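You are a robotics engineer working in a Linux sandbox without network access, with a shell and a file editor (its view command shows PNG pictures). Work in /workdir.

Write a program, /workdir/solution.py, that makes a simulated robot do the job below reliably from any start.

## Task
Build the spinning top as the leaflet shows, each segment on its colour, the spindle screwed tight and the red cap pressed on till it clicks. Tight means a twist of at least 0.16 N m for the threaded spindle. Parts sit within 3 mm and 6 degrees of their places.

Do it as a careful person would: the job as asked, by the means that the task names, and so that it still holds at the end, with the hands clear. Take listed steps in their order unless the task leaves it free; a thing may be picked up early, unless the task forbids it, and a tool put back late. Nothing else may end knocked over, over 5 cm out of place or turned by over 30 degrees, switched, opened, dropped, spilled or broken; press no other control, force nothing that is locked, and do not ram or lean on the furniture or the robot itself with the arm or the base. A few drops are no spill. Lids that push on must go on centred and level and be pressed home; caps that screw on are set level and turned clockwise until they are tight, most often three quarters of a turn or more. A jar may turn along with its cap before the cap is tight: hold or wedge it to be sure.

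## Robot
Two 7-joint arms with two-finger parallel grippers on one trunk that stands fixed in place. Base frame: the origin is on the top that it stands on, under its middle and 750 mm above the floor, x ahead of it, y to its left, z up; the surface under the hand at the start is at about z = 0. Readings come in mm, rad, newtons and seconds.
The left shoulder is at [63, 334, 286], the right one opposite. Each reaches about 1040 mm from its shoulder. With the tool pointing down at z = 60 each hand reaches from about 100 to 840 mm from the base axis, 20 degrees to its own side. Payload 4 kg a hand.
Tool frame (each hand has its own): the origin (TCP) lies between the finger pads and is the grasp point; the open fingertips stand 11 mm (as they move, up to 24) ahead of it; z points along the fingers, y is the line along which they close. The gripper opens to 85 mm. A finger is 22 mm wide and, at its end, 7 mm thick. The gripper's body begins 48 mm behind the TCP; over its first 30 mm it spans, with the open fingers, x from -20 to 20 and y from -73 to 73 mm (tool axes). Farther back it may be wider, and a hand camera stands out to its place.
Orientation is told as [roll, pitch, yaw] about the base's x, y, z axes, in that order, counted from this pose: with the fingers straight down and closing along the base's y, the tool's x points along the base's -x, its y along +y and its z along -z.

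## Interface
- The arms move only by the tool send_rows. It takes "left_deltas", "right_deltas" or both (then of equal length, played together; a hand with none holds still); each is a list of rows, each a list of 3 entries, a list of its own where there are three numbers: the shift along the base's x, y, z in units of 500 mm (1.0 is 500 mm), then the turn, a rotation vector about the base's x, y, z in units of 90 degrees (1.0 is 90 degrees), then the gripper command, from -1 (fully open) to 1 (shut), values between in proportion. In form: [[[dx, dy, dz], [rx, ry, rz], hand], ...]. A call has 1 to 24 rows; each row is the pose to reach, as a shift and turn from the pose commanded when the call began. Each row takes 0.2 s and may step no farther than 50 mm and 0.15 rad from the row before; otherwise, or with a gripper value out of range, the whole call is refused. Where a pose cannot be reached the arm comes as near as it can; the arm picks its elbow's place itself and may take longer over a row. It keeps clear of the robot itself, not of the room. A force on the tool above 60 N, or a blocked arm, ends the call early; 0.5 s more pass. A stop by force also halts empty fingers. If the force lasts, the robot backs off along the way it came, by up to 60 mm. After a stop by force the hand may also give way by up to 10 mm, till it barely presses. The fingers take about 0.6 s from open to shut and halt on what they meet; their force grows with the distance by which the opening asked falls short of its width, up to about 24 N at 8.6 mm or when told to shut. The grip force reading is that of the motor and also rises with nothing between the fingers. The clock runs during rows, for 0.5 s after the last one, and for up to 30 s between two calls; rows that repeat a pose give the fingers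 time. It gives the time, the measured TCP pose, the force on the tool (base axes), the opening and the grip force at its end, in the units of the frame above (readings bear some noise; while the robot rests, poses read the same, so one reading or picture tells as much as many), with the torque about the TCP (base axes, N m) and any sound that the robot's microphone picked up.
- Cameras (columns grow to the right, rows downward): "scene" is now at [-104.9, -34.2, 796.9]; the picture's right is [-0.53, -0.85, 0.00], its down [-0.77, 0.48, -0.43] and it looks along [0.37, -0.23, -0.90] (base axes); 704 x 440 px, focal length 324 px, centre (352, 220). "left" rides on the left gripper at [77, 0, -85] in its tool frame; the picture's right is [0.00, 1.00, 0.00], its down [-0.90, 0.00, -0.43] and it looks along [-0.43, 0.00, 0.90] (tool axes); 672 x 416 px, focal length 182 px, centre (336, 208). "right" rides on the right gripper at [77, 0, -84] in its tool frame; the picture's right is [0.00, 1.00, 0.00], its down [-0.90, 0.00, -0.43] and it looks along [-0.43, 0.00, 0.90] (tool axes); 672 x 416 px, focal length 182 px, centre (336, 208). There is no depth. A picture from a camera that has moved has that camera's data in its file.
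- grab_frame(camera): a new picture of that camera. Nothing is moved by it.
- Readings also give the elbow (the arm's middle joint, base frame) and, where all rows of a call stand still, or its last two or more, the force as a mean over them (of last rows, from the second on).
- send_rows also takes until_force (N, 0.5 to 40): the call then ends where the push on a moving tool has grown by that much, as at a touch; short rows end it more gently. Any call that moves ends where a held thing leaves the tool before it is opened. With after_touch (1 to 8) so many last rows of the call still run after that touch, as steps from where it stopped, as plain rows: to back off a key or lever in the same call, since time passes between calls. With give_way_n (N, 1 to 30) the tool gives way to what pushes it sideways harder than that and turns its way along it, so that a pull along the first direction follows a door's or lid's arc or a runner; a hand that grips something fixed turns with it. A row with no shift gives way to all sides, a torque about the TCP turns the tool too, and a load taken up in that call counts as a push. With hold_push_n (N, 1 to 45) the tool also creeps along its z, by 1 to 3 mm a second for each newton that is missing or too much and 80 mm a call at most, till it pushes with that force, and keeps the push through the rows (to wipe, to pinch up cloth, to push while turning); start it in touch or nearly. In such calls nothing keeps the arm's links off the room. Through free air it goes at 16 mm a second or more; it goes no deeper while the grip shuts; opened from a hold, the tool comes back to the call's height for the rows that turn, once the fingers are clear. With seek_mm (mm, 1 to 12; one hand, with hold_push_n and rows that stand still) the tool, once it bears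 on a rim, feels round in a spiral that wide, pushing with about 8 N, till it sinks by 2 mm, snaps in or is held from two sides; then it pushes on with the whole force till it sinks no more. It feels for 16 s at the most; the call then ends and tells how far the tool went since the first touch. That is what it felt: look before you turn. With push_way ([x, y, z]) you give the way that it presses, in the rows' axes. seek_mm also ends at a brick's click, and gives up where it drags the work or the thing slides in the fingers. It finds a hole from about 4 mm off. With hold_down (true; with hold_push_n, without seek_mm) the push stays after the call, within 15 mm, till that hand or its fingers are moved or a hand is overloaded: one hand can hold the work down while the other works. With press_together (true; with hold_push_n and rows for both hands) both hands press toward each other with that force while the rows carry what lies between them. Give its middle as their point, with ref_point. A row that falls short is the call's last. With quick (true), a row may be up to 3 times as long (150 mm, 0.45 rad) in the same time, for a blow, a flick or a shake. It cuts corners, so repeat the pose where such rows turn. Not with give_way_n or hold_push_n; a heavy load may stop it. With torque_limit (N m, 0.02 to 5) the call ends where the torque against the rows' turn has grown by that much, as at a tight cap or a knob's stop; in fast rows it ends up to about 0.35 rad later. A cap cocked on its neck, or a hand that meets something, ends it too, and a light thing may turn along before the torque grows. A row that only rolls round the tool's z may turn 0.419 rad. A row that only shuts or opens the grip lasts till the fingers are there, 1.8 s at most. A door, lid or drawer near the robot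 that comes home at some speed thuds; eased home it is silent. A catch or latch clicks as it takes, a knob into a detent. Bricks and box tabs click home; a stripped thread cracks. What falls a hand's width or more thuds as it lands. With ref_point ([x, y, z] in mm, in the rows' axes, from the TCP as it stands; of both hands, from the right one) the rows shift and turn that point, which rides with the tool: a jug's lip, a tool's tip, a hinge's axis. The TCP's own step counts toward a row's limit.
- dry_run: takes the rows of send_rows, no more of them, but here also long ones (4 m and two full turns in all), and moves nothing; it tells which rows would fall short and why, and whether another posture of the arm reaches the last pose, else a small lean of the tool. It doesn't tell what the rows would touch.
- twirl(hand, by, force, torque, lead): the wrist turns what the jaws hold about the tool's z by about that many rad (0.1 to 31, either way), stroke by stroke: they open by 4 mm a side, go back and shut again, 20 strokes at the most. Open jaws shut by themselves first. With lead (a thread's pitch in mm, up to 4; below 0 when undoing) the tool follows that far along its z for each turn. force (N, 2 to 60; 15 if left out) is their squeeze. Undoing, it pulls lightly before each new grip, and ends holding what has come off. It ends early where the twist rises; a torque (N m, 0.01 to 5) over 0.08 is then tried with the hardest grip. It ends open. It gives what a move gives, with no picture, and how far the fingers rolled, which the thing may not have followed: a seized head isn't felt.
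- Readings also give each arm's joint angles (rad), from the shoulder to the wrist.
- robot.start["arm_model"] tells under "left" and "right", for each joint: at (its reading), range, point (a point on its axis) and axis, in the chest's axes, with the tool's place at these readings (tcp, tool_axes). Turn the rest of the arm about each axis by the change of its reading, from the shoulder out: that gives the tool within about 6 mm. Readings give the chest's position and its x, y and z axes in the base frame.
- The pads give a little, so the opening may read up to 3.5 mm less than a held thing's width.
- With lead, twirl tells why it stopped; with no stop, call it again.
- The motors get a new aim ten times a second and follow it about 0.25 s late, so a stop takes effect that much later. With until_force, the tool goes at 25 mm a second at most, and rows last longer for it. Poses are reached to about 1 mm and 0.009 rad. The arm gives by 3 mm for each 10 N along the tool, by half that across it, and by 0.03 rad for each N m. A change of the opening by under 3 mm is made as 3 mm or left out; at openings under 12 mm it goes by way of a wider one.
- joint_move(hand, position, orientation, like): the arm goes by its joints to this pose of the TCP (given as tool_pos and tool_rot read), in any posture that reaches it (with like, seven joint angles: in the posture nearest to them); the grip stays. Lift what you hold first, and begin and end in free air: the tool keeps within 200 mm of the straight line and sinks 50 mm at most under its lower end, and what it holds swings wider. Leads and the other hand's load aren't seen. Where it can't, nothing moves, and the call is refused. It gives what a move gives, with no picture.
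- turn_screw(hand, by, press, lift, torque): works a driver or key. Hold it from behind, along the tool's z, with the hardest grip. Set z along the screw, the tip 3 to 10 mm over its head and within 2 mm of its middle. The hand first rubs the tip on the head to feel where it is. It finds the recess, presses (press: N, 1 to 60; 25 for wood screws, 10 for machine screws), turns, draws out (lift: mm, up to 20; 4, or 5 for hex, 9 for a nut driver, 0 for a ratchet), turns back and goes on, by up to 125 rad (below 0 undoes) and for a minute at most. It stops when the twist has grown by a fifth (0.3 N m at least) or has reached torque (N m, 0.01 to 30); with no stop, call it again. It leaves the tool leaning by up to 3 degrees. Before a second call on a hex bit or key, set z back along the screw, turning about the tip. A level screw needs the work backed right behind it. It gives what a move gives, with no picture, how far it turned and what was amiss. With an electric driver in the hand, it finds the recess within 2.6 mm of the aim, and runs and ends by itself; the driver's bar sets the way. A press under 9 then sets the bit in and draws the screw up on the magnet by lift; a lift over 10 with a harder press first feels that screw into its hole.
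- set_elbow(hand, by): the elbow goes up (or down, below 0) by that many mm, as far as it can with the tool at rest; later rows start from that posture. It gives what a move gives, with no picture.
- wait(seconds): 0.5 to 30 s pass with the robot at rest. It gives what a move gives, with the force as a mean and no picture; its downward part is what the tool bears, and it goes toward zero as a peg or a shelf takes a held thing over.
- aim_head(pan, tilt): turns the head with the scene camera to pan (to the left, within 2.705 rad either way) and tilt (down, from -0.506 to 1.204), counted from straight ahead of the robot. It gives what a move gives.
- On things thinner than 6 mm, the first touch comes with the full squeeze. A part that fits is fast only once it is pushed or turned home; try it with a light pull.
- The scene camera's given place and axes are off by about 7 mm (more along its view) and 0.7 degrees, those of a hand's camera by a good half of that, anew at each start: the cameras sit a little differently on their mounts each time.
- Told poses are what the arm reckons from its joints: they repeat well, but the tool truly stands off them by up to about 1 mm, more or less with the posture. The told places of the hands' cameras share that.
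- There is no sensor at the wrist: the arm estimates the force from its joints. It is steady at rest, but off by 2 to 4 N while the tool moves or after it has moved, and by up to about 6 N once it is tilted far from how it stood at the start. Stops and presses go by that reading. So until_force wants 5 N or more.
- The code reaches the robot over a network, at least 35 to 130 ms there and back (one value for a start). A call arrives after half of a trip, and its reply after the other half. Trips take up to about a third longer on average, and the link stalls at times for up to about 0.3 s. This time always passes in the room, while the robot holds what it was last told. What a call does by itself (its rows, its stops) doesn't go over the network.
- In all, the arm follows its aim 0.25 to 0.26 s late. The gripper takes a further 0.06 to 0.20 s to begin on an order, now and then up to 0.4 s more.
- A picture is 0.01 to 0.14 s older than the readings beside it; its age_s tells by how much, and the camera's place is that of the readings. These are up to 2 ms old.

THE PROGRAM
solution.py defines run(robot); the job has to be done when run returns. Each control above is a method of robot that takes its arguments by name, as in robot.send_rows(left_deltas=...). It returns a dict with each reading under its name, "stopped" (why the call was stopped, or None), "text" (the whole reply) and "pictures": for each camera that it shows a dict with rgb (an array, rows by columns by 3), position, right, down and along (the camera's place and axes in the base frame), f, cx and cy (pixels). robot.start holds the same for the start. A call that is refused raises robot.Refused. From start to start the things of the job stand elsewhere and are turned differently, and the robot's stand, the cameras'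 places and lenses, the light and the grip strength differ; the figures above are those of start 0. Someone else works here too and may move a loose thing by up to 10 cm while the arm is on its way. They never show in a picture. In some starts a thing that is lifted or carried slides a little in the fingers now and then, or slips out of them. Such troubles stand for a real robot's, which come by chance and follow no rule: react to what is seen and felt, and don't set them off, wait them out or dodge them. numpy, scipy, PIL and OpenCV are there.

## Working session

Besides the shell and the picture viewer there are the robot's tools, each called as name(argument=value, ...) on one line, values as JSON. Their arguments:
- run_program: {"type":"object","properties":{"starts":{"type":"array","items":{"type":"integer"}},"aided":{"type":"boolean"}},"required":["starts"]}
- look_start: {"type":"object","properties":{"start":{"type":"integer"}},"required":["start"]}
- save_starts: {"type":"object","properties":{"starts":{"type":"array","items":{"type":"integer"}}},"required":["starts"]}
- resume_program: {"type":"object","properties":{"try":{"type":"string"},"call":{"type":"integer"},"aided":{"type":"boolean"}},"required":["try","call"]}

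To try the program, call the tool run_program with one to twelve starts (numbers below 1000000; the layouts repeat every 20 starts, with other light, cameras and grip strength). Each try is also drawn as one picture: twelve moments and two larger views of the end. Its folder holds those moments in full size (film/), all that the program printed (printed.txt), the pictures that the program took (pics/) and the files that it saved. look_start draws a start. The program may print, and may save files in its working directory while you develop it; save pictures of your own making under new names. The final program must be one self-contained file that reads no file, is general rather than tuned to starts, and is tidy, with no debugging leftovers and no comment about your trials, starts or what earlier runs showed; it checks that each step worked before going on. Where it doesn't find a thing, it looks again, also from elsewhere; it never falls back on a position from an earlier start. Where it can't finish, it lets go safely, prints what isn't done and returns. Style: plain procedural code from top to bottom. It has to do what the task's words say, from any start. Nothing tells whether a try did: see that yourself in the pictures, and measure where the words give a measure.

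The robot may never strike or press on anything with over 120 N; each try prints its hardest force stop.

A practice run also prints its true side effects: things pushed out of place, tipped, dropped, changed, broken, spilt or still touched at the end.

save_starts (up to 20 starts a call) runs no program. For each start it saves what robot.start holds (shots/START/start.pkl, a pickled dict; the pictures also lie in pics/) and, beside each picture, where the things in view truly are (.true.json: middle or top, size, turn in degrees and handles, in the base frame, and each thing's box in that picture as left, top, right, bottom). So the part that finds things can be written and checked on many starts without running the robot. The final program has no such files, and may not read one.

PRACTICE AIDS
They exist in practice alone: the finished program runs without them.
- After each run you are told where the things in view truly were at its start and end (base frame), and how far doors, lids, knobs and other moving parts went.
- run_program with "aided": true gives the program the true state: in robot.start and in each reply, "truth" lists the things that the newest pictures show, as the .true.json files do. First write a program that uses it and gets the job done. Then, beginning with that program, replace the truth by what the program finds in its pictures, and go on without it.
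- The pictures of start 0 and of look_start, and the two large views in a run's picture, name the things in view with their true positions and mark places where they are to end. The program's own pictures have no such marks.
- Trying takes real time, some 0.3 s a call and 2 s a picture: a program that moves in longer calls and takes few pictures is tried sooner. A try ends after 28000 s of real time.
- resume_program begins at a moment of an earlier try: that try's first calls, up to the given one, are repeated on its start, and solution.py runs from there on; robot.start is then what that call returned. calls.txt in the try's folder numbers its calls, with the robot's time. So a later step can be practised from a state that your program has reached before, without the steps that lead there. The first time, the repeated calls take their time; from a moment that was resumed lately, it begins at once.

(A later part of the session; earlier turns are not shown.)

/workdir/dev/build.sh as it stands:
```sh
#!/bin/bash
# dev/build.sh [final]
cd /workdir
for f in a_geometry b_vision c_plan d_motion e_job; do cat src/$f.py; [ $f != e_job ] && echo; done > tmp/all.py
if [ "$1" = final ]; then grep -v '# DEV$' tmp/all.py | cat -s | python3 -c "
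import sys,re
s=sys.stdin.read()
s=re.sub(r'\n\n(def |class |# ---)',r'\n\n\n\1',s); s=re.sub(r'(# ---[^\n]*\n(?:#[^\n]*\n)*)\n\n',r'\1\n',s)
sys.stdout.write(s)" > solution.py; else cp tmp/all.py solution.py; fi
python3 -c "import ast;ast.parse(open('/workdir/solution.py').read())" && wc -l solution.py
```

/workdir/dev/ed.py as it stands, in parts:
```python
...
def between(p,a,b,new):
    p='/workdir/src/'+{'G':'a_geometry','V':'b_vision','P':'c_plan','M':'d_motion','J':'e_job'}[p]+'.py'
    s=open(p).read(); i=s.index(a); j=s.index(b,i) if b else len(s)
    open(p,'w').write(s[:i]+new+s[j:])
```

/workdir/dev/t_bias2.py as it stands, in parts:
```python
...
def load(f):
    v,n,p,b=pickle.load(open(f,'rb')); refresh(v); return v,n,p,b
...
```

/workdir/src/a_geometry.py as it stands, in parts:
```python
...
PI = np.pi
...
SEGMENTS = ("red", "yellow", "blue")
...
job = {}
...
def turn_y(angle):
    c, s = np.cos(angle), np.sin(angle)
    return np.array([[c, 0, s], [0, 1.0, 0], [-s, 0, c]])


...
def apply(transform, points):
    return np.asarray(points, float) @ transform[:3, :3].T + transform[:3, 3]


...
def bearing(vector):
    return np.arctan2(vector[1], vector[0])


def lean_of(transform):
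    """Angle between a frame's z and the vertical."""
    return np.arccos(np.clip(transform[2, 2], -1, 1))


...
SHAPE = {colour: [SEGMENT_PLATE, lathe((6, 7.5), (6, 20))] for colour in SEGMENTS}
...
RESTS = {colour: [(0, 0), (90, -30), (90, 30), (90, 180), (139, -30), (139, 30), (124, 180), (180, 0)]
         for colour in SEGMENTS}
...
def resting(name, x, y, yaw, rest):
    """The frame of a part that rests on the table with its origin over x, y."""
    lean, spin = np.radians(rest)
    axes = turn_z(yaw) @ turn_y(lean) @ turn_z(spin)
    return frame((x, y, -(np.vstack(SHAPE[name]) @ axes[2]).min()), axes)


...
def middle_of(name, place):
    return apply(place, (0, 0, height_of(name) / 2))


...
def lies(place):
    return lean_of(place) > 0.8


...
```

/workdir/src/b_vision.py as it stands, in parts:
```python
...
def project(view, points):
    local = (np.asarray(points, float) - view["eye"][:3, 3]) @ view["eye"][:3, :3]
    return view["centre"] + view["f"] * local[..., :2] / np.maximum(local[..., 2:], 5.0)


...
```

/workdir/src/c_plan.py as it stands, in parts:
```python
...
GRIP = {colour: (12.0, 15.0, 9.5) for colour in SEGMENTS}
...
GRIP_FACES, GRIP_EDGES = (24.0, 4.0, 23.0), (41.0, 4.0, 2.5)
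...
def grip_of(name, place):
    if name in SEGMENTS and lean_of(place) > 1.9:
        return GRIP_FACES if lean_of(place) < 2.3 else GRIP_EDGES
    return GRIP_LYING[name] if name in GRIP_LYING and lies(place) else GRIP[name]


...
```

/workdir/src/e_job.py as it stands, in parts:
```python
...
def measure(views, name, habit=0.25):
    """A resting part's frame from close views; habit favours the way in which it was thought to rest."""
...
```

```bash
cd /workdir && sed -n 1,330p src/e_job.py
```

```text
# ---------------------------------------------------------------- keeping track of the parts

def settle():
    """Gives each loose part the likeliest place at which it has been sighted."""
    things = {}
    for _, name, place in sorted(job["sightings"], key=lambda sighting: -sighting[0]):
        middle = middle_of(name, place)
        taken = [np.linalg.norm((middle - middle_of(n, p))[:2]) < (58 if "lid" in (n, name) else 26)
                 for n, p in things.items()]
        wrong = [n == name and np.linalg.norm((middle - spot)[:2]) < 25 for n, spot in job["mistakes"]]
        if name in job["loose"] and name not in things and not any(taken + wrong):
            things[name] = place
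    job["things"] = things


def notice(view, names=None):
    """Notes where a view shows the loose parts."""
    trust = 1.0 if view["camera"] == "scene" else 0.88
    for name in job["loose"] if names is None else names:
        job["sightings"] += [(trust * share, name, place) for share, place in find_part(view, name)]
    settle()


def record(name, place):
    """Notes a part's place as known, or with None as unknown."""
    job["sightings"] = [sighting for sighting in job["sightings"] if sighting[1] != name]
    if place is not None:
        job["sightings"].append((1.0, name, place))
        job["mistakes"] = [mistake for mistake in job["mistakes"] if mistake[0] != name]
    settle()


def lose_track(name):
    """Notes that a part has left the fingers: it may lie anyhow on the mat, or sit on the top."""
    job["holding"], job["top"] = None, max(job["top"], LANDING_Z[name] + height_of(name))
    job["unsure"].add(name)
    record(name, None)


def well_known(name):
    return any(share > 0.5 and place is job["things"].get(name) for share, _, place in job["sightings"])


def search(names):
    """Looks over the mat from more and more places until the parts have been sighted."""
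    for outward in (0.0, -0.9, 1.3, -1.7, 0.6, 2.0):
        for hand in job["hands"]:
            if all(well_known(name) for name in names):
                break
            if travel(hand, station(hand, outward, 330.0, 270.0)):
                notice(look(hand))
                notice(look("scene"))
                park(hand)
    log("search", names, {n: p[:2, 3].round().tolist() for n, p in job["things"].items()})  # DEV


def find_fixtures():
    """Finds the mat, the leaflet and the body, and takes the hands out of the way."""
    first = look("scene")
    job["mat"] = find_mat(first)
    for hand in HANDS:
        shift(hand, UP * max(0.0, 380 - tool_frame(hand)[2, 3]), 40)
    for hand in sorted(HANDS, key=lambda h: -SIDE[h] * tool_frame(h)[1, 3]) * 2:
        if hand in job["away"] and set_posture(hand, home(hand)):
            job["away"].discard(hand)
    job["parked"] = {hand: arm_capsules(hand) for hand in HANDS}
    views = [first]
    for pan in (0.0, -0.5, 0.5):
        call("aim_head", pan=pan, tilt=1.2)
        views.insert(0, look("scene"))
        job["mat"], leaflet = find_mat(views[0]), find_leaflet(views[0])
        if leaflet is not None:
            job["leaflet"] = leaflet
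            body = find_body(views[0])
            if body is not None:
                job["body"] = {camera: body for camera in job["mount"]}
                return views
    raise Setback("the body or the leaflet is not to be seen")


def views_round(hand, place, z):
    """Views from three sides, with the open hand at a height over a place."""
    poses = np.array([np.r_[place[:2, 3], z, heading, 0.0] for heading in HEADINGS])
    park(other(hand))
    angles, easy, views = postures(hand, poses)[0], np.flatnonzero(pose_costs(hand, poses, 85) < 4), []
    set_grip(hand, 85.0)
    for wrist in (-1.9, 0.0, 1.9) if len(easy) else ():
        if travel(hand, poses[easy[np.argmin(abs(angles[easy, 6] - wrist))]]):
            views.append(look(hand))
    return views


def handiest(place):
    """The hands in the order in which they reach a place with ease."""
    return sorted(job["hands"], key=lambda hand: abs(np.linalg.norm(place[:2, 3] - shoulder(hand)[:2]) - 430))


def calibrate(hand):
    """Looks at the body from three sides, which gives its place and the hand camera's error."""
    views = views_round(hand, job["body"][hand], POST_Z + 44)
    park(hand)
    starts = [find_body(view) for view in views]
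    starts = [start for start in starts if start is not None]
    if len(views) < 2 or not starts:
        return None
    mount, body, quality = fit_mount(views, starts[len(starts) // 2])
    log("calibrated", hand, mount[:3].round(2), np.degrees(mount[3:]).round(2), body[:3, 3].round(2), round(np.degrees(bearing(body[:3, 0])), 2), round(quality, 2), job["reading"]["clock"])  # DEV
    if quality < 0.6:
        return None
    job["mount"][hand], job["body"][hand] = mount, body
    return [mounted(view, mount) for view in views]


def survey():
    """Finds everything on the table and calibrates the cameras on the body."""
    job.update(hands=[], body={}, sightings=[], mount={camera: np.zeros(6) for camera in HANDS + ("scene",)})
    scene_views, hand_views = find_fixtures(), []
    for hand in HANDS:
        views = calibrate(hand) or calibrate(hand)
        if views:
            job["hands"].append(hand)
            hand_views += views
    if not job["hands"]:
        raise Setback("the body could not be measured")
    off = (job["body"][job["hands"][0]] - job["body"]["scene"])[:3, 3] * (1, 1, 0)
    job["mount"]["scene"] = np.r_[off @ scene_views[0]["told"][:3, :3], 0, 0, 0]
    job["body"]["scene"] = job["body"][job["hands"][0]]
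    job["leaflet"][:2] += off[:2]
    job["mat"] += np.repeat(off[:2], 2)
    for view in scene_views:
        notice(mounted(view, job["mount"]["scene"]))
    for view in hand_views:
        notice(view)
    search(ORDER)


# ---------------------------------------------------------------- taking a part

def table_spread(name, place):
    """How far off a resting part may be, in shift and turn."""
    return 4, 4, 0, 0, 0, 0.15 * has_heading(name, place)


def measure(views, name, habit=0.25):
    """A resting part's frame from close views; habit favours the way in which it was thought to rest."""
    expected = job["things"][name]
    found = [sighting for view in views for sighting in find_part(view, name, middle_of(name, expected), 135.0)]
    starts = [place for _, place in sorted(found, key=lambda sighting: -sighting[0])[:4 * len(views)]]
    if name in ("ballast", "cap"):
        starts = [rest for place in starts[:2] for rest in every_rest(name, place)]
    starts.append(expected)
    if name == "lid":
        starts = [place @ frame(axes=turn_z(k * PI / 9)) for place in starts for k in range(3)]
    fits = []
    for start in starts:
        place, quality = fit_part(views, name, start, table_spread(name, start))
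        score = quality + habit * (place[:3, 2] @ expected[:3, 2] > 0.9)
        if name == "cap" and shows_hole(name, place):
            score += np.mean([hole_is_dark(view, place) for view in views]) - 0.5
        fits += [(score, place)] * int(quality > 0.45)
    log("  measure", name, len(views), [(p[:3, 3].round(2).tolist(), int(round(np.degrees(bearing(p[:3, 1])) - 90)), int(round(np.degrees(lean_of(p)))), float(round(q, 2))) for q, p in sorted(fits, key=lambda f: -f[0])[:2]], job["reading"]["clock"], true_place(name, middle_of(name, expected)))  # DEV
    _, place = max(fits, key=lambda f: f[0], default=(0.0, None))
    for view in views: keep("measure" if len(views) == 1 else "inspect", view, name, place if fits else expected)  # DEV
    if place is None:
        if not any(share >= 1 and n == name for share, n, _ in job["sightings"]):
            job["mistakes"].append((name, middle_of(name, expected)))
        job["unsure"].add(name)
        record(name, None)
        for view in views:
            notice(view)
        raise Setback("the %s is not where it was seen" % name)
    if name == "lid" or not has_heading(name, place):
        step = PI / 3 if name == "lid" else 1e-3
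        turn = wrap(bearing(expected[:3, 1]) - bearing(place[:3, 1]))
        place = frame(place[:3, 3], turn_z(np.round(turn / step) * step) @ place[:3, :3])
    record(name, place)
    return place


def inspect(name):
    """Looks at a part from several sides, to tell how it has come to rest."""
    place = job["things"][name]
    for z in (100.0, 150.0, 230.0):
        for hand in handiest(place):
            views = views_round(hand, place, z)
            if len(views) > 1:
                measure(views, name, habit=0.0)
                return


def come_over(name):
    """Brings an open hand just over a part, and returns the plan for taking it."""
    for _ in range(6):
        for hand in filter(twisted, HANDS):
            park(hand)
        place = job["things"][name]
        for hand, turn, pitch, release in grasp_plans(name, place):
            pose = grasp_pose(name, place, turn, pitch)
            park(other(hand))
            set_grip(hand, grip_of(name, place)[0] + SPARE)
            if travel(hand, raised(pose, 70), then=[pose]):
                break
        else:
            raise Setback("no way to the %s was found" % name)
        log("plan", name, hand, round(np.degrees(turn)), round(np.degrees(pitch)), "fit" if release is None else round(np.degrees(release)), pose.round(2).tolist())  # DEV
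        job["attempt"] = (name, hand, pose[3])
        view = look(hand)
        seen = measure([view], name)
        notice(view, [n for n in job["loose"] if n != name])
        pose = grasp_pose(name, seen, turn, pitch)
        turned = abs(lean_of(place) - lean_of(seen)) > 0.2 or abs(wrap(pose[3] - pose_now(hand)[3])) > 0.7
        if turned or has_moved(name, place, seen, 35) or np.isinf(column_costs(hand, [pose], opening_of(hand), (name,))):
            continue
        top = apply(seen, np.vstack(SHAPE[name]))[:, 2].max()
        tips = apply(pose_frame(pose), hand_balls(opening_of(hand))[:36, :3])[:, 2].min()
        follow(hand, steps_between(pose_now(hand), near(hand, raised(pose, np.ceil(top + 5 - tips)))))
        closer = look(hand)
        again, quality = fit_part([closer], name, seen, table_spread(name, seen), (3, 2, 1.5, 1.5))
        keep("measure", closer, name, again)  # DEV
        log("  closer", (again - seen)[:2, 3], round(quality, 2), true_place(name, middle_of(name, seen)))  # DEV
        if quality > 0.42 and np.linalg.norm((again - seen)[:2, 3]) < 2.5:
            record(name, fit_part([view, closer], name, seen, table_spread(name, seen), (2, 1.5, 1.5))[0])
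            return hand, turn, pitch, release
        job["failed"].append(job["attempt"])
        shift(hand, UP * 40)
    raise Setback("the %s does not stay in its place" % name)


def take(name):
    """Grips a part and lifts it; returns the hand, the part's frame in it, and the pitch for setting it down."""
    hand, turn, pitch, release = come_over(name)
    place = job["things"][name]
    pose, width = grasp_pose(name, place, turn, pitch), grip_of(name, place)[0]
    trim(hand, np.r_[pose[:2], tool_frame(hand)[2, 3], pose[3:]])
    if not any(lower(hand, pose[2], 4.0, 8.0) for _ in range(2)):
        raise Setback("the fingers met something over the %s" % name)
    trim(hand, pose)
    set_grip(hand, 0.0)
    log("  gripped", opening_of(hand), job["reading"][hand + "_gripper_force"], force_on(hand))  # DEV
    slack = 20.0 if grip_of(name, place) in (GRIP_FACES, GRIP_EDGES) else 0.0
    if not -4.0 - slack < opening_of(hand) - width < 2.5 + slack or opening_of(hand) < 4:
        raise Setback("the %s is not in the grip" % name)
    view = look(hand)
    held = np.linalg.inv(view["tool"]) @ place
    held[1, 3] -= apply(held, (0, 0, grip_of(name, place)[1]))[1]
    seen, quality = fit_held(view, name, held, UP, np.zeros(4), (0.3, 2, 0, 0), (3, 2, 1.5, 1.5))
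    if quality > 0.4 and not slack:
        job["jaw middle"][hand] += (0.15 if name in ("lid", "yellow") else 1.0) * np.array([(seen - held)[1, 3], 1.0])
    held[1, 3] += job["jaw middle"][hand][0] / job["jaw middle"][hand][1]
    keep("grip", view, name, view["tool"] @ held)  # DEV
    log("  held", held[:3, 3].round(2), round(quality, 2), true_in_hand(view, name, held))  # DEV
    job["holding"] = (hand, name, held)
    shift(hand, UP * 30)
    return hand, held, release


def check_hold(view):
    """The held part's frame in the tool as a view shows it now, for it may have slid."""
    hand, name, held = job["holding"]
    keep("hold", view, name, view["tool"] @ held)  # DEV
    slid = find_slide(view, name, held)
    log("  hold", opening_of(hand), job["slide log"], job["reading"]["clock"], true_in_hand(view, name, held), "SLID" * (slid is not held))  # DEV
    job["holding"] = (hand, name, slid)
    return slid


def let_go(hand):
    job["holding"] = None
    set_grip(hand, opening_of(hand) + SPARE)


def put_aside(hand, name, held, pitch):
    """Sets a held part down on a free spot."""
    load = load_points(name, held)
    for pose in spare_places(hand, name, held, pose_now(hand), pitch, opening_of(hand)):
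        if travel(hand, raised(pose, 25), (name,), load, then=[pose]):
            break
    else:
        raise Setback("there is no free spot for the %s" % name)
    log("  aside", pose.round(2))  # DEV
    held = check_hold(look(hand))
    pose = on_table(name, held, pose)
    trim(hand, raised(pose, 8))
    for _ in range(2):
        if tool_frame(hand)[2, 3] > pose[2] + 1.5:
            lower(hand, pose[2] - 2, 1.0, 5.0)
    log("  down", (pose_now(hand) - pose)[:3].round(2), force_on(hand), bool(job["reading"]["stopped"]))  # DEV
    record(name, set_down(name, tool_frame(hand) @ held))
    let_go(hand)
    follow(hand, steps_between(pose_now(hand), pose_now(hand) - np.r_[30 * tool_frame(hand)[:3, 2], 0, 0]))
    shift(hand, UP * 60)


# ---------------------------------------------------------------- fitting a part

THREAD_PITCH = 1.25
TWIST = 0.25


def underside(hand, held):
    return (tool_frame(hand) @ held)[2, 3]


def carry_low(hand, name, held, pose):
    """Brings a held part close to the stand just over the mat, so that it cannot fall far on the way."""
    now, load = pose_now(hand), load_points(name, held)
    back = np.linalg.norm((now - pose)[:2])
    spots = [np.r_[pose[:2] + (now - pose)[:2] * away / back, pose[2] - SEAT_Z[name] + z, heading, 0.0]
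             for heading in (pose[3], now[3]) for away in (145, 185) for z in (30, 58) if back > away + 20]
    for spot in spots:
        if pose_costs(hand, [spot], opening_of(hand), (name,), load)[0] < 2.5 and travel(hand, spot, (name,), load):
            return


def bring_over(hand, name, held):
    """Carries a held part to just over its seat, and returns that seat."""
    rise = job["top"] + HOVER - SEAT_Z[name]
    for _, seat in easy_seats(hand, name, held)[:8]:
        pose = pose_of(seat @ np.linalg.inv(held))
        carry_low(hand, name, held, pose)
        if travel(hand, raised(pose, rise), (name,), load_points(name, held), then=[pose]):
            return seat
    raise Setback("no way to the top was found for the %s" % name)


def aim_at(hand, name, held, seat):
    """Lines a held part up just over the post, or a segment just over the rim."""
    pose = pose_of(seat @ np.linalg.inv(held))
    follow(hand, steps_between(pose_now(hand), near(hand, np.r_[pose[:2], pose_now(hand)[2], pose[3:]])))
```

```bash
cd /workdir && sed -n 331,600p src/e_job.py; cat dev/t_cover.py; cat dev/ed.py
```

```text
    pose = raised(pose, 20 if name in SEGMENTS else round(job["top"] + 8 - SEAT_Z[name]))
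    if lower(hand, pose[2], 5.0, 8.0) or lower(hand, pose[2], 5.0, 8.0):
        trim(hand, pose)


def slide_down(hand, name, seat):
    """Lowers a held part into its seat. Where it stops early, it feels for the post or aims a little differently."""
    for outward in (0.0, -1.0, 1.0):
        view = look(hand)
        held = check_hold(view)
        body = body_seen(view, name, held) if name in ORDER[:5] else job["body"][hand]
        aim = body @ np.linalg.inv(job["body"][hand]) @ seat @ frame((outward * (name in SEGMENTS), 0, 0))
        aim_at(hand, name, held, aim)
        log("  over", (tool_frame(hand) @ held - aim)[:3, 3], job["reading"]["clock"])  # DEV
        for feel in (False, False) + (True, False) * (name not in SEGMENTS):
            if feel:
                send(hand, [row(hand)] * 2, hold_push_n=8.0, seek_mm=3.0)
                log("  seek", job["reading"]["stopped"])  # DEV
            else:
                lower(hand, tool_frame(hand)[2, 3] - underside(hand, held) + LANDING_Z[name] - 3, 3.0, 7.0)
            log("  down", (tool_frame(hand) @ held)[:3, 3], force_on(hand), job["reading"]["stopped"] and job["reading"]["stopped"][25:70], opening_of(hand), job["reading"]["clock"])  # DEV
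            if underside(hand, held) < LANDING_Z[name] + (2.2 if name == "spindle" else 3.0):
                return
        shift(hand, UP * round(job["top"] + HOVER - underside(hand, held)))
    raise Setback("the %s does not go down into its seat" % name)


def put_on(hand, name, held):
    """Carries a held part to the top and leaves it in its seat; the spindle stays in the grip."""
    seat = bring_over(hand, name, held)
    job["heard"] = ""
    slide_down(hand, name, seat)
    if name == "cap":
        lower(hand, tool_frame(hand)[2, 3] - 6, 1.0, 13.0)
        log("  press", pose_now(hand), force_on(hand), job["heard"])  # DEV
    lose_track(name)
    if name != "spindle":
        let_go(hand)


def reach_for_spindle(hand, z):
    """Brings the open fingers round the nut of the spindle that stands on the post."""
    place = frame(UP * z) @ job["body"][hand]
    pose = grasp_pose("spindle", place, 0, 0)
    held = np.linalg.inv(pose_frame(pose)) @ place
    set_grip(hand, GRIP["spindle"][0] + SPARE)
    aim_at(hand, "spindle", held, bring_over(hand, "spindle", held))
    if not any(lower(hand, pose[2], 4.0, 8.0) for _ in range(2)):
        raise Setback("the fingers met something over the spindle")


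def screw_tight(hand, z):
    """Turns the spindle clockwise, down from a height, until the twist has twice risen to the mark."""
    heading, left, stops = pose_now(hand)[3], z - SEAT_Z["spindle"], 0
    tight = np.r_[grasp_pose("spindle", frame(UP * SEAT_Z["spindle"]) @ job["body"][hand], 0, 0)[:3], heading, 0]
    log("  start", pose_now(hand), job["reading"][hand + "_joint angles"])  # DEV
    for _ in range(12):
        reading = call("twirl", hand=hand, by=31.0, force=20.0, torque=TWIST, lead=THREAD_PITCH)
        job["grip"][hand] = 1 - 2 * opening_of(hand) / 85
        left -= reading["fingers rolled"] * THREAD_PITCH / (2 * PI)
        stops += "torque asked" in str(reading["stopped"]) and left < 1.5
        look(hand)  # DEV
        log("  twirl", reading["stopped"], round(reading["fingers rolled"], 1), pose_now(hand), reading[hand + "_joint angles"], [(t["yaw"], t["centre"][2]) for t in job["truth"] or () if "spindle" in t["name"] or "body" in t["name"]])  # DEV
        if stops == 2:
            return
        now, start = pose_now(hand), raised(tight, max(left, 0.0) + 1)
        follow(hand, steps_between(now, np.r_[start[:3], now[3] + wrap(heading - now[3] - 1.3) + 1.3, 0]))
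        trim(hand, start)
    raise Setback("the spindle does not come tight")


def press_home(hand):
    """Presses the cap down with the fingertips, harder each time, unless it has clicked."""
    on_top = SEAT_Z["cap"] + height_of("cap") + fingertip(0)
    for push in (20.0, 35.0):
        if "snap" in job["heard"]:
            return
        shift(hand, UP * max(0.0, on_top + 12 - tool_frame(hand)[2, 3]))
        set_grip(hand, 0.0)
        trim(hand, np.r_[job["body"][hand][:2, 3], on_top + 10, pose_now(hand)[3], 0])
        lower(hand, on_top - 0.35 * push - 2, 1.0, push)
        log("  tips", pose_now(hand)[2] - on_top, force_on(hand), job["heard"])  # DEV
    if "snap" not in job["heard"]:
        raise Setback("the cap does not click")


def height_on_top(views, name):
    """The height at which the views show a part on the top; None unless its outline and colour are at its seat."""
    seat, travel_left = seat_frames(views[0]["camera"], name)[0], LANDING_Z[name] - SEAT_Z[name]
    spread = (1, 1, travel_left / 2, 0, 0, 0.02 * has_heading(name, seat))
    fits = [fit_part(views, name, frame(UP * z) @ seat, spread) for z in {SEAT_Z[name], LANDING_Z[name]}]
    place, quality = max(fits, key=lambda f: f[1])
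    for view in views: keep("after", view, name, place)  # DEV
    log("  after", (place - seat)[:3, 3], round(quality, 2), true_place(name, middle_of(name, place)))  # DEV
    if name in ("ballast", "lid"):
        return place[2, 3] if quality > 0.55 else None
    pieces = [apply(place, piece) for piece in SHAPE[name]]
    inside = [coloured_like(view, name)[paint(view, pieces) > paint(view, view["fingers"])] for view in views]
    log("  colour", np.concatenate(inside).mean().round(2))  # DEV
    return place[2, 3] if quality > 0.3 and np.concatenate(inside).mean() > 0.55 else None


def find_on_top(name):
    """Looks whether a part sits on the top; returns the hand that looked and the part's height."""
    for hand in handiest(job["body"]["scene"]):
        views = views_round(hand, job["body"][hand], job["top"] + 44)
        if views:
            return hand, height_on_top(views, name)
    return None, None


def locate(name):
    """Looks afresh for a part on the mat, from more places if need be."""
    for hand in HANDS:
        park(hand)
    job["sightings"] = [(min(share, 0.55), n, place) for share, n, place in job["sightings"]]
    notice(look("scene"))
    search([name])
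    if name not in job["things"]:
        job["mistakes"] = []
        raise Setback("the %s is not to be seen" % name)


def fetch(name):
    """Takes a part, by way of the table if need be, and puts it on the top; returns the hand that did."""
    locate(name)
    for _ in range(6):
        if name in job["unsure"]:
            inspect(name)
        hand, held, release = take(name)
        if release is None:
            put_on(hand, name, held)
            return hand
        put_aside(hand, name, held, release)
    raise Setback("the %s could not be taken the right way" % name)


def mount_part(name):
    """Puts a part on the top unless it is there, fastens it, and checks that it is in its seat."""
    hand, z = find_on_top(name) if name in job["unsure"] and name not in job["things"] else (None, None)
    if z is None:
        hand, z = fetch(name), LANDING_Z[name]
    elif name == "spindle":
        reach_for_spindle(hand, z)
    if name == "spindle":
        screw_tight(hand, z)
    if name == "cap":
        press_home(hand)
    shift(hand, UP * max(10.0, job["top"] + 50 - tool_frame(hand)[2, 3]))
    z = height_on_top([look(hand)], name)
    if z is None or z > SEAT_Z[name] + 4:
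        raise Setback("the %s is not seen in its seat" % name)
    job["loose"].remove(name)
    settle()


def withdraw():
    """Sets down what is held, and takes the hands away."""
    if job["holding"]:
        hand, name, held = job["holding"]
        shift(hand, UP * max(20.0, safe_height(hand) - 30 - underside(hand, held)))
        put_aside(hand, name, held, pose_now(hand)[4])
    log("  away", [pose_now(h) for h in job["away"]], job["reading"]["clock"])  # DEV
    for hand in sorted(job["away"]):
        if job["grip"][hand] > 0.99:
            set_grip(hand, opening_of(hand) + SPARE)
        shift(hand, UP * max(0.0, safe_height(hand) - tool_frame(hand)[2, 3]))
        park(hand)
    look("scene"); log("  rests", [(t["name"][-8:], t["centre"], t["yaw"], t["tilt"]) for t in job["truth"] or () if any(("segment" if n in SEGMENTS else n) in t["name"] for n in job["loose"][:1])])  # DEV


def safe_height(hand):
    """The height from which a hand can move off to any side."""
    near_top = np.linalg.norm((tool_frame(hand) - job["body"][hand])[:2, 3]) < 130
    return job["top"] + 45 if near_top else 100.0


def persist(tries, step, *arguments, then=None):
    """Tries a step until it works; after each setback it does what then names."""
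    for _ in range(tries):
        try:
            step(*arguments)
            return True
        except Setback as setback:
            print("Setback:", setback)
            log("SETBACK", setback, job["reading"]["clock"])  # DEV
            job["failed"] += [job.pop("attempt")] if "attempt" in job else []
            if then and not persist(3, then):
                break
    return False


def begin(robot):
    job.clear()
    job.update({"robot": robot, "reading": robot.start, "arm model": robot.start["arm_model"], "heard": "",
                "top": POST_Z, "away": set(HANDS), "grip": dict.fromkeys(HANDS, -1.0), "holding": None,
                "jaw middle": {hand: np.array([0.0, 0.15]) for hand in HANDS},
                "loose": list(ORDER), "things": {}, "mistakes": [], "unsure": set(), "failed": []})
    job["tool in camera"] = {hand: np.linalg.inv(told_frame(robot.start["pictures"][hand])) @ tool_frame(hand)
                             for hand in HANDS}


DROP_RATE = 0.0  # DEV
def mishap(hand, rows, options):  # DEV
    if not (DROP_RATE and job["holding"]) or "hold_push_n" in options or job["holding"][1] in job.setdefault("hooked", set()): return rows  # DEV
    dice = job.setdefault("dice", np.random.default_rng(int(abs(job["robot"].start["pictures"]["scene"]["position"][0]) * 100) + DROP_SEED))  # DEV
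    steps = np.linalg.norm(np.diff([[0, 0, 0]] + [r[0] for r in rows], axis=0), axis=1) * 500  # DEV
    hits = np.flatnonzero(dice.random(len(rows)) < DROP_RATE * steps / 100)  # DEV
    if not len(hits): return rows  # DEV
    job["hooked"].add(job["holding"][1]); wide = 1 - 2 * (opening_of(hand) + 8) / 85  # DEV
    rows = [[r[0], r[1], r[2] if i < hits[0] else wide] for i, r in enumerate((rows + rows[-1:] * 2)[:min(hits[0] + 3, 24)])]  # DEV
    call("send_rows", **{hand + "_deltas": rows}); log("  HOOK", job["holding"][1], (pose_now(hand)[:3] - job["body"][hand][:3, 3]).round())  # DEV
    return [row(hand)]  # DEV
DROP_SEED = 0  # DEV


def log(*words):  # DEV
    with open("log.txt", "a") as file: print(*words, file=file)  # DEV


def true_thing(name, near):  # DEV
    things = [t for t in job.get("truth") or () if ("segment" if name in SEGMENTS else name) in t["name"]]  # DEV
    return min(things, key=lambda t: np.linalg.norm(t["centre"] - near), default=None)  # DEV


def true_place(name, near):  # DEV
    t = true_thing(name, near)  # DEV
    return ("TRUE", t["centre"], t["yaw"], t["tilt"]) if t else ""  # DEV


def true_in_hand(view, name, held):  # DEV
    points = np.vstack(SHAPE[name]); middle = apply(view["tool"] @ held, (points.min(0) + points.max(0)) / 2)  # DEV
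    t = true_thing(name, middle)  # DEV
    return ("TRUE", ((t["centre"] - middle) @ view["tool"][:3, :3]).round(1).tolist(), t["tilt"], round(float(np.degrees(wrap(np.radians(t["yaw"]) - bearing((view["tool"] @ held)[:3, 0])))), 1)) if t else ""  # DEV


def keep(tag, view, name, place):  # DEV
    import pickle  # DEV
    job["kept"] = job.get("kept", 0) + 1  # DEV
    pickle.dump(({k: (v.astype(np.uint8) if k == "rgb" else v) for k, v in view.items() if k not in ("colours", "hidden", "screen")}, name, place, {k: v for k, v in job.items() if k in ("body", "mat", "leaflet", "top", "truth")}), open("k%02d_%s_%s.pkl" % (job["kept"], name, tag), "wb"))  # DEV


def let_go_here():
    """Lowers what is still held until it rests on something, and opens the fingers."""
    hand = job["holding"][0]
    lower(hand, 20.0, 4.0)
    let_go(hand)


def run(robot):
    begin(robot)
    np.set_printoptions(precision=2, suppress=True, linewidth=200)  # DEV
    if persist(3, survey):
        for name in ORDER:
            if not persist(8, mount_part, name, then=withdraw):
                break
        if not persist(2, withdraw) and job["holding"]:
            persist(1, let_go_here)
            persist(2, withdraw)
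    print("Not done: " + ", ".join(job["loose"]) if job["loose"] else "The top is built.")
# t_cover.py starts step : which places/rests have a whole chain of grasps
exec(open('/workdir/dev/t_plan.py').read().split("import os")[0])
def log(*a): pass
def chain(n):
    k=0
    for step in range(4):
        pl=job['things'][n]; w=grip_of(n,pl)[0]; o=next(grasp_plans(n,pl),None)
        if o is None: return 'X' if step==0 else 'x'
        h,turn,pitch,rel=o; g=grasp_pose(n,pl,turn,pitch); held=np.linalg.inv(pose_frame(g))@pl; L=load_points(n,held)
        if rel is None:
            for _,seat in easy_seats(h,n,held)[:8]:
                goal=raised(pose_of(seat@np.linalg.inv(held)),job['top']+14-SEAT_Z[n])
                if next(routes(h,raised(g,30),goal,w,(n,),L),None) is not None: return str(step)
            return 'r'
        sp=spare_places(h,n,held,raised(g,40),rel,w)[0]
        job['things'][n]=set_down(n,pose_frame(sp)@held)
    return 'L'
rng=np.random.default_rng(0); step=int(sys.argv[2])
CASES=[(n,r) for n in ("ballast","red","lid","spindle","sleeve","cap") for r in RESTS[n]]
if len(sys.argv)>3: CASES=[c for c in CASES if "%s%d"%(c[0],c[1][0]) in sys.argv[3].split(',')]
for s in map(int,sys.argv[1].split(',')):
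    d=setup(s); job['failed']=[]; b=job['body']['scene'][:3,3]; print('start',s,b,job['leaflet'],job['mat'],flush=True)
    for n,lean in CASES:
        job['top']={'sleeve':177,'cap':177}.get(n,116); t0=time.time(); rows=[]
        for x in np.arange(b[0]+150,b[0]-260,-step):
            row=''
            for y in np.arange(b[1]+450,b[1]-451,-step):
                job['things']={}; p=np.array([[x,y,5.]]); r={'lid':57,'red':35,'spindle':35}.get(n,15 if n!='ballast' else 22)
                caps=MAST+[(shoulder(h)*(1,1,0),shoulder(h),50) for h in HANDS]
                if min(gap_to_room(p)[0],gap_to_robot(p,caps)[0])<r: row+=' '; continue
                pl=resting(n,0,0,rng.uniform(0,2*PI),lean); pl[:2,3]+=(x,y)-middle_of(n,pl)[:2]
                job['things']={n:pl}; row+=chain(n)
            rows.append('%4d |%s|'%(x,row))
        print(n,lean,'%.0fs'%(time.time()-t0)); print(" ".join(r[5:] for r in rows),flush=True)
def sub(p,a,b,cnt=1):
    p='/workdir/src/'+{'G':'a_geometry','V':'b_vision','P':'c_plan','M':'d_motion','J':'e_job'}[p]+'.py'
    s=open(p).read()
    assert a in s,(p,a)
    open(p,'w').write(s.replace(a,b,cnt))
def between(p,a,b,new):
    p='/workdir/src/'+{'G':'a_geometry','V':'b_vision','P':'c_plan','M':'d_motion','J':'e_job'}[p]+'.py'
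    s=open(p).read(); i=s.index(a); j=s.index(b,i) if b else len(s)
    open(p,'w').write(s[:i]+new+s[j:])
```

```bash
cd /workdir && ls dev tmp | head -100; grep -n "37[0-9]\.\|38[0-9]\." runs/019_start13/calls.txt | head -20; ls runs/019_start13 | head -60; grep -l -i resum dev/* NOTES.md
```

```text
dev:
base.py
build.sh
colstat.py
ed.py
ex1.py
ex2.py
ex3.py
ex4.py
fit0.py
fitbody.py
fitparts.py
full.py
kept.py
kin.py
lg.sh
lib.py
meas.py
ortho.py
t_bias.py
t_bias2.py
t_body.py
t_coarse.py
t_cover.py
t_fit.py
t_gy.py
t_hold.py
t_hold2.py
t_lid.py
t_measure.py
t_plan.py
t_rest.py
t_seat.py
t_seg.py
t_seg2.py
t_seg3.py
vw.py

tmp:
a.png
all.py
b.png
c1.txt
c2.txt
capt.py
cover0.txt
dbg.py
e1.py
e2.py
e3.py
e4.py
e5.py
e6.py
e7.py
e8.py
lidt.py
p1.txt
p2.txt
sc0.png
sc12.png
sc16.png
sc4.png
sc8.png
src_ctx5a
src_ctx5b
t.py
t1.py
t2.py
t3.py
257:257 370.4 s set_elbow
258:258 370.5 s dry_run
259:259 372.7 s send_rows
260:260 373.7 s send_rows
261:261 373.8 s dry_run
262:262 376.4 s send_rows
263:263 379.0 s send_rows
264:264 379.0 s grab_frame
265:265 380.4 s send_rows
266:266 380.4 s dry_run
267:267 383.3 s send_rows
268:268 386.1 s send_rows
269:269 386.1 s grab_frame
270:270 386.2 s dry_run
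271:271 388.8 s send_rows
calls.txt
film
film.png
k01_ballast_measure.pkl
k02_ballast_measure.pkl
k03_ballast_grip.pkl
k04_ballast_after.pkl
k05_ballast_after.pkl
k06_ballast_after.pkl
k07_ballast_inspect.pkl
k08_ballast_inspect.pkl
k09_ballast_inspect.pkl
k10_ballast_measure.pkl
k11_ballast_measure.pkl
k12_ballast_grip.pkl
k13_ballast_after.pkl
k14_ballast_after.pkl
k15_ballast_after.pkl
k16_ballast_inspect.pkl
k17_ballast_inspect.pkl
k18_ballast_inspect.pkl
k19_ballast_measure.pkl
k20_ballast_measure.pkl
k21_ballast_grip.pkl
k22_ballast_after.pkl
k23_ballast_after.pkl
k24_ballast_after.pkl
k25_ballast_inspect.pkl
k26_ballast_inspect.pkl
k27_ballast_inspect.pkl
k28_ballast_measure.pkl
k29_ballast_measure.pkl
k30_ballast_grip.pkl
k31_ballast_hold.pkl
k32_ballast_after.pkl
k33_red_measure.pkl
k34_red_measure.pkl
k35_red_grip.pkl
k36_red_after.pkl
k37_red_after.pkl
k38_red_after.pkl
k39_red_inspect.pkl
k40_red_inspect.pkl
k41_red_inspect.pkl
k42_red_after.pkl
k43_red_after.pkl
k44_red_after.pkl
k45_red_after.pkl
k46_red_after.pkl
k47_red_after.pkl
k48_red_after.pkl
k49_red_after.pkl
k50_red_after.pkl
k51_red_after.pkl
k52_red_after.pkl
k53_red_after.pkl
k54_red_after.pkl
k55_red_after.pkl
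k56_red_after.pkl
k57_red_after.pkl
```

```bash
cd /workdir && cat runs/019_start13/log.txt | cut -c1-260 | head -90; cat dev/t_plan.py | head -40
```

```text
calibrated left [-1.92  2.29  4.55] [-0.55 -0.33 -0.03] [292.6  -90.24   0.03] -90.34 0.91 52.3
calibrated right [  0.22  -0.75 -13.61] [-0.4   0.05 -0.01] [294.16 -89.67  -0.12] -89.51 0.99 81.5
search ('ballast', 'red', 'yellow', 'blue', 'lid', 'spindle', 'sleeve', 'cap') {'yellow': [114.0, 110.0], 'lid': [286.0, -424.0], 'sleeve': [100.0, -405.0], 'blue': [138.0, -22.0], 'ballast': [322.0, 77.0], 'cap': [257.0, -283.0], 'red': [391.0, 183.0], 'spind
search ['ballast'] {'lid': [286.0, -424.0], 'yellow': [114.0, 110.0], 'blue': [138.0, -22.0], 'ballast': [322.0, 76.0], 'red': [390.0, 183.0], 'spindle': [148.0, -211.0], 'cap': [258.0, -283.0], 'sleeve': [100.0, -405.0]}
plan ballast left 0 0 fit [322.05, 76.4, 34.4, 0.0, 0.0]
  measure ballast 1 [([321.92, 76.39, 0.0], 0, 0, 0.94), ([321.93, 76.38, 0.0], 0, 0, 0.93)] 95.2 ('TRUE', [322.0, 76.0, 13.0], 96.0, 0)
  closer [-1.1  -0.71] 0.64 ('TRUE', [322.0, 76.0, 13.0], 96.0, 0)
  gripped 19.4 22.7 [-0.6 -0.2 -0.6]
  held [ 0.38 -0.29 34.96] 0.57 ('TRUE', [-0.4, 0.3, -0.0], 0, 96.0)
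    > send_rows [('heard', 'thud')] 111.8
SETBACK the ballast slipped out of the fingers 111.8
  away [array([327.8 ,  89.1 , 165.6 ,  -4.19,  -0.  ])] 111.8
  rests [('t weight', [356.0, 94.0, 13.0], -130.0, 0)]
  after [-0.33  0.15 55.  ] 0.27 ('TRUE', [356.0, 94.0, 13.0], -130.0, 0)
search ['ballast'] {'lid': [286.0, -424.0], 'yellow': [114.0, 109.0], 'blue': [138.0, -22.0], 'red': [391.0, 183.0], 'spindle': [148.0, -211.0], 'ballast': [356.0, 94.0], 'cap': [258.0, -283.0], 'sleeve': [100.0, -405.0]}
  measure ballast 3 [([355.13, 93.8, 0.0], 0, 0, 0.85), ([355.13, 93.8, 0.0], 0, 0, 0.85)] 166.9 ('TRUE', [356.0, 94.0, 13.0], -130.0, 0)
plan ballast left 45 0 fit [355.13, 93.8, 34.4, 0.69, 0.0]
  measure ballast 1 [([355.27, 94.19, 0.0], 0, 0, 1.0), ([355.27, 94.18, 0.0], -6, 0, 0.98)] 171.2 ('TRUE', [356.0, 94.0, 13.0], -130.0, 0)
  closer [-0.6  -0.43] 0.73 ('TRUE', [356.0, 94.0, 13.0], -130.0, 0)
  gripped 18.6 22.5 [-0.2 -0.4  0. ]
  held [ 0.49 -0.38 34.35] 0.63 ('TRUE', [-1.0, -0.2, -0.0], 0, -124.3)
SETBACK the ballast slipped out of the fingers 180.3
  away [array([348.5 ,  74.8 ,  64.5 ,   1.25,  -0.  ])] 180.3
  rests [('t weight', [352.0, 84.0, 13.0], -111.0, 0)]
  after [-0.56 -0.2  55.  ] 0.22 ('TRUE', [352.0, 84.0, 13.0], -111.0, 0)
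search ['ballast'] {'lid': [286.0, -424.0], 'yellow': [114.0, 110.0], 'blue': [138.0, -22.0], 'red': [390.0, 183.0], 'spindle': [148.0, -212.0], 'ballast': [351.0, 85.0], 'cap': [258.0, -283.0], 'sleeve': [100.0, -405.0]}
  measure ballast 3 [([350.82, 83.92, 0.0], 0, 0, 0.79), ([350.82, 83.92, 0.0], 0, 0, 0.79)] 235.1 ('TRUE', [352.0, 84.0, 13.0], -111.0, 0)
plan ballast left 75 0 fit [350.82, 83.92, 34.4, 1.31, 0.0]
  measure ballast 1 [([351.34, 83.96, 0.0], 0, 0, 0.97), ([351.3, 83.95, 0.0], 0, 0, 0.97)] 240.8 ('TRUE', [352.0, 84.0, 13.0], -111.0, 0)
  closer [-0.16 -0.62] 0.7 ('TRUE', [352.0, 84.0, 13.0], -111.0, 0)
  gripped 19.4 23.0 [-1.   0.6 -0.5]
  held [ 0.84 -0.33 34.09] 0.66 ('TRUE', [-0.7, -0.7, 0.0], 0, -111.0)
SETBACK the ballast slipped out of the fingers 247.2
  away [array([351.  ,  83.6 ,  64.2 ,   1.31,  -0.  ])] 247.2
  rests [('t weight', [351.0, 84.0, 13.0], -117.0, 0)]
  after [ 0.27  0.21 55.  ] 0.24 ('TRUE', [351.0, 84.0, 13.0], -117.0, 0)
search ['ballast'] {'yellow': [114.0, 110.0], 'lid': [286.0, -424.0], 'blue': [138.0, -22.0], 'red': [390.0, 183.0], 'ballast': [351.0, 84.0], 'spindle': [149.0, -212.0], 'cap': [258.0, -283.0], 'sleeve': [100.0, -405.0]}
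  measure ballast 3 [([281.4, 15.24, 0.0], 0, 0, 0.72)] 302.4 ('TRUE', [282.0, 15.0, 13.0], -132.0, 0)
plan ballast left 255 0 fit [281.4, 15.24, 34.4, 4.45, 0.0]
  measure ballast 1 [([281.87, 14.5, 0.0], 0, 0, 1.23), ([281.87, 14.51, 0.0], 0, 0, 1.23)] 316.3 ('TRUE', [282.0, 15.0, 13.0], -132.0, 0)
  closer [-0.09  0.69] 0.93 ('TRUE', [282.0, 15.0, 13.0], -132.0, 0)
  gripped 19.4 23.5 [-1.4  1.  -0.7]
  held [ 0.55 -0.31 34.67] 0.76 ('TRUE', [0.1, 1.2, -0.0], 0, -132.0)
  hold 19.4 0.45 0.58 [-0.  -0.   1.6] [ 0.  0. -0.] 330.6 ('TRUE', [0.3, -0.0, 0.3], 0, -131.6) 
  body [-0.09  0.42] 0.0 0.95
  over [-0.77 -0.33 69.21] 334.9
  down [292.5  -90.21  55.13] [1.7 0.1 1.2] and): the force on the tool changed by as muc 19.4 340.5
  after [-0.82  0.34 55.  ] 0.74 ('TRUE', [292.0, -90.0, 68.0], 93.0, 0)
search ['red'] {'yellow': [114.0, 110.0], 'lid': [286.0, -424.0], 'blue': [138.0, -22.0], 'red': [391.0, 183.0], 'spindle': [148.0, -212.0], 'cap': [258.0, -282.0], 'sleeve': [100.0, -405.0]}
plan red left 180 0 fit [390.57, 182.81, 34.0, 4.64, 0.0]
  measure red 1 [([389.93, 182.79, 0.0], -270, 0, 1.25), ([389.93, 182.79, 0.0], -270, 0, 1.25)] 354.0 ('TRUE', [390.0, 188.0, 10.0], 90.0, 0)
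  closer [-0.27 -0.21] 0.77 ('TRUE', [390.0, 188.0, 10.0], 90.0, 0)
  gripped 12.2 22.6 [-0.6  0.2 -0.7]
  held [ 0.44 -0.33 33.54] 0.64 ('TRUE', [0.6, 0.7, 0.0], 0, -0.4)
    > send_rows [('heard', 'thud')] 372.7
SETBACK the red slipped out of the fingers 372.7
  away [array([324.5 , 131.3 , 164.3 ,   1.56,   0.  ])] 372.7
  rests [(' segment', [328.0, 140.0, 16.0], -146.0, 90), (' segment', [113.0, 105.0, 10.0], -98.0, 0), (' segment', [140.0, -26.0, 10.0], -62.0, 0)]
  after [-0.8  -0.11 64.  ] 0.41 ('TRUE', [140.0, -26.0, 10.0], -62.0, 0)
  colour 0.26
search ['red'] {'lid': [286.0, -424.0], 'yellow': [114.0, 110.0], 'blue': [138.0, -22.0], 'spindle': [148.0, -211.0], 'cap': [258.0, -283.0], 'sleeve': [103.0, -407.0], 'red': [326.0, 154.0]}
  measure red 3 [] 462.1 ('TRUE', [328.0, 140.0, 16.0], -146.0, 90)
SETBACK the red is not where it was seen 462.1
  away [array([326.5 , 153.6 , 100.5 ,   0.52,  -0.  ])] 462.1
  rests [(' segment', [328.0, 140.0, 16.0], -146.0, 90), (' segment', [113.0, 105.0, 10.0], -98.0, 0), (' segment', [140.0, -26.0, 10.0], -62.0, 0)]
  after [-1.11 -0.16 64.  ] 0.41 ('TRUE', [140.0, -26.0, 10.0], -62.0, 0)
  colour 0.26
    > send_rows [('stops so far', '1, the hardest at 70 N')] 536.7
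SETBACK the left arm was stopped: stopped in row 10 (left hand): the force on the tool passed its limit at 70 N (the readings are from after the stop); the commanded pose is now the measured one 536.7
  away [array([258.7 , 529.9 , 319.4 ,  -2.41,   0.13])] 536.7
    > send_rows [('stops so far', '1, the hardest at 70 N')] 539.1
  rests [(' segment', [328.0, 140.0, 16.0], -146.0, 90), (' segment', [113.0, 105.0, 10.0], -98.0, 0), (' segment', [140.0, -26.0, 10.0], -62.0, 0)]
    > send_rows [('stops so far', '1, the hardest at 70 N')] 539.9
    > send_rows [('stops so far', '1, the hardest at 70 N')] 542.7
    > send_rows [('stops so far', '1, the hardest at 70 N')] 545.4
    > send_rows [('stops so far', '1, the hardest at 70 N')] 548.1
    > send_rows [('stops so far', '1, the hardest at 70 N')] 550.6
    > set_elbow [('stops so far', '1, the hardest at 70 N')] 552.5
    > send_rows [('stops so far', '1, the hardest at 70 N')] 555.1
    > send_rows [('stops so far', '1, the hardest at 70 N')] 557.7
    > set_elbow [('stops so far', '1, the hardest at 70 N')] 559.3
  after [-0.99 -0.14 64.  ] 0.41 ('TRUE', [140.0, -26.0, 10.0], -62.0, 0)
  colour 0.26
    > send_rows [('stops so far', '1, the hardest at 70 N')] 563.5
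    > send_rows [('stops so far', '1, the hardest at 70 N')] 567.3
    > joint_move [('stops so far', '1, the hardest at 70 N')] 569.6
    > send_rows [('stops so far', '1, the hardest at 70 N')] 572.4
    > send_rows [('stops so far', '1, the hardest at 70 N')] 575.7
    > send_rows [('stops so far', '1, the hardest at 70 N')] 578.9
    > send_rows [('stops so far', '1, the hardest at 70 N')] 583.0
import sys,json,pickle,time
exec(''.join(open(f'src/{n}.py').read() for n in('a_geometry','b_vision','c_plan','d_motion')))
np.set_printoptions(precision=1,suppress=True,linewidth=200)
TN={'ballast weight':'ballast','dome lid':'lid','threaded spindle':'spindle','grip sleeve':'sleeve','end cap':'cap'}
def setpose(d,hand,pose):
    T=pose_frame(pose); d[hand+'_tool_pos']=list(pose[:3]); d[hand+'_tool_rot']=Rotation.from_matrix(T[:3,:3]@FINGERS_DOWN).as_euler('xyz'); d[hand+'_joint angles']=postures(hand,[pose])[0][0]
def setup(s):
    d=pickle.load(open(f'shots/{s}/start.pkl','rb')); T={}
    for c in ['scene','left','right']:
        for t in json.load(open(f'shots/{s}/pics/000_{c}.true.json'))['things']: T[(t['name'],tuple(t['centre']))]=t
    job.clear(); job.update({'reading':d,'arm model':d['arm_model'],'mount':{c:np.zeros(6) for c in('scene','left','right')},'body':{},'top':116,'things':{},'hands':HANDS,'parked':{},'unsure':set()})
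    v=view_of(d['pictures']['scene'],'scene'); job['mat']=find_mat(v); job['leaflet']=find_leaflet(v); segs=list(SEGMENTS)
    for t in T.values():
        x,y,_=t['centre']; yaw=np.radians(t['yaw'])
        if t['name']=='spinning top body': job['body']={c:frame((x,y,0),turn_z(yaw)) for c in job['mount']}
        elif t['name']=='colour segment': job['things'][segs.pop(0)]=resting("red",x-4.7*np.cos(yaw),y-4.7*np.sin(yaw),yaw,(0,0))
        elif t['name']=='threaded spindle':
            k=find_part(v,'spindle') if job.update(body=job['body'] or {'scene':frame((293,10,0))}) is None else 0
            job['things']['spindle']=k[0][1]
        elif t['name'] in TN: job['things'][TN[t['name']]]=resting(TN[t['name']],x,y,yaw,(0,0))
    for h in HANDS: setpose(d,h,home(h)); job['parked'][h]=arm_capsules(h)
    return d
import os
def why(h,a,b,op,skip,L):
    print(h,a[:3],np.degrees(a[3:]),b[:3],np.degrees(b[3:]))
    global clearance
    c0=clearance
    def c(hand,poses,*k):
        g,an=c0(hand,poses,*k); r=joint_room(an)
        print('   n',len(poses),'gap',g.min().round(),g.argmin(),'room',r.min().round(2),r.argmin(),an[r.argmin()].round(2).tolist(),'jump',abs(np.diff(an[:,6])).max().round(2)); return g,an
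    clearance=c; next(routes(h,a,b,op,skip,L),None); clearance=c0
if __name__=='__main__':
  for s in map(int,sys.argv[1:] or range(20)):
    d=setup(s); out=[]; t0=time.time()
    for n in ORDER:
        if n not in job['things']: continue
        for step in range(4):
            pl=job['things'][n]; w=grip_of(n,pl)[0]; o=next(grasp_plans(n,pl),None)
            if o is None: out.append(f'{n}:NONE{pl[:2,3]}'); break
            h,turn,pitch,pur=o; g=grasp_pose(n,pl,turn,pitch)
```

```bash
cd /workdir && python3 - <<'E'
exec(open('/workdir/dev/ed.py').read())
between('P','''        if grip_of(name, place) is GRIP_FACES:
            ways.append''','''    return ways
''','''        swings = [swing, -swing] if name == "sleeve" and abs(abs(lean) - PI / 2) < 0.1 or abs(lean) > 3.1 else [swing]
        if grip_of(name, place) is not GRIP_FACES:
            ways += [(turn, end + s, end) for s in swings for end in np.radians(np.arange(-50, 71, 5)) if -0.88 < end + s < 1.23]
        over_plate = name in SEGMENTS and grip_of(name, place) is GRIP[name]
        ways += [(turn, p, p) for p in np.radians(np.arange(-30, 61, 15)) if lies(place) and not (over_plate and p * lean < 0)]
''')
between('P','''    rests = RESTS[name][:1] if name in SEGMENTS else RESTS[name]''','''

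def on_table''','''    upward = place[2, :3] if name in SEGMENTS else turn_y(lean_of(place))[2]
    rest = max(RESTS[name], key=lambda rest: resting(name, 0, 0, 0, rest)[2, :3] @ upward)
    yaw = bearing(place[:3, 2]) if rest[0] % 180 else bearing(place[:3, 1]) - PI / 2
    return resting(name, place[0, 3], place[1, 3], yaw, rest)
''')
E
dev/build.sh; (timeout 1500 python3 dev/t_cover.py 12 130 red90 > tmp/c1.txt 2>&1 &) ; 
cat > tmp/t4.py <<'E'
import sys,pickle,glob
exec(''.join(open(f'src/{n}.py').read() for n in('a_geometry','b_vision','c_plan','d_motion','e_job')))
np.set_printoptions(precision=1,suppress=True,linewidth=200)
def log(*a): print(*a)
def keep(*a): pass
K=[pickle.load(open(f,'rb')) for f in sorted(glob.glob('runs/019_start13/k*_red_inspect.pkl'))[:3]]
views=[dict(k[0],rgb=k[0]['rgb'].astype(np.float32)) for k in K]
job.update(K[0][3]); job.update(things={'red':K[0][2]},unsure={'red'},sightings=[],mistakes=[],loose=['red'],reading={'clock':0})
import time; t=time.time()
p=measure(views,'red',0.0); print(p,time.time()-t)
ims=[]
for v in views:
    im=v['rgb'].astype(np.uint8).copy(); c=project(v,middle_of('red',p)).astype(int)
    im=cv2.resize(im,None,fx=3,fy=3,interpolation=cv2.INTER_CUBIC)
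    for piece in SHAPE['red']:
        px=(project(v,apply(p,piece))+.5)*3-.5
        cv2.polylines(im,[cv2.convexHull(px.round().astype(np.int32))],True,(0,255,255),1)
    ims.append(cv2.getRectSubPix(im,(400,400),tuple(map(float,c*3))))
cv2.imwrite('tmp/a.png',np.hstack(ims)[...,::-1])
E
python3 tmp/t4.py
```

```text
1806 solution.py
  measure red 3 [([323.13, 148.8, 20.65], -56, 90, 0.81), ([323.14, 148.81, 20.65], -56, 90, 0.8)] 0 ('TRUE', [328.0, 140.0, 16.0], -146.0, 90)
[[ -0.4   0.7   0.6 323.1]
 [ -0.3   0.5  -0.8 148.8]
 [ -0.9  -0.5   0.   20.7]
 [  0.    0.    0.    1. ]] 0.9966883659362793
```

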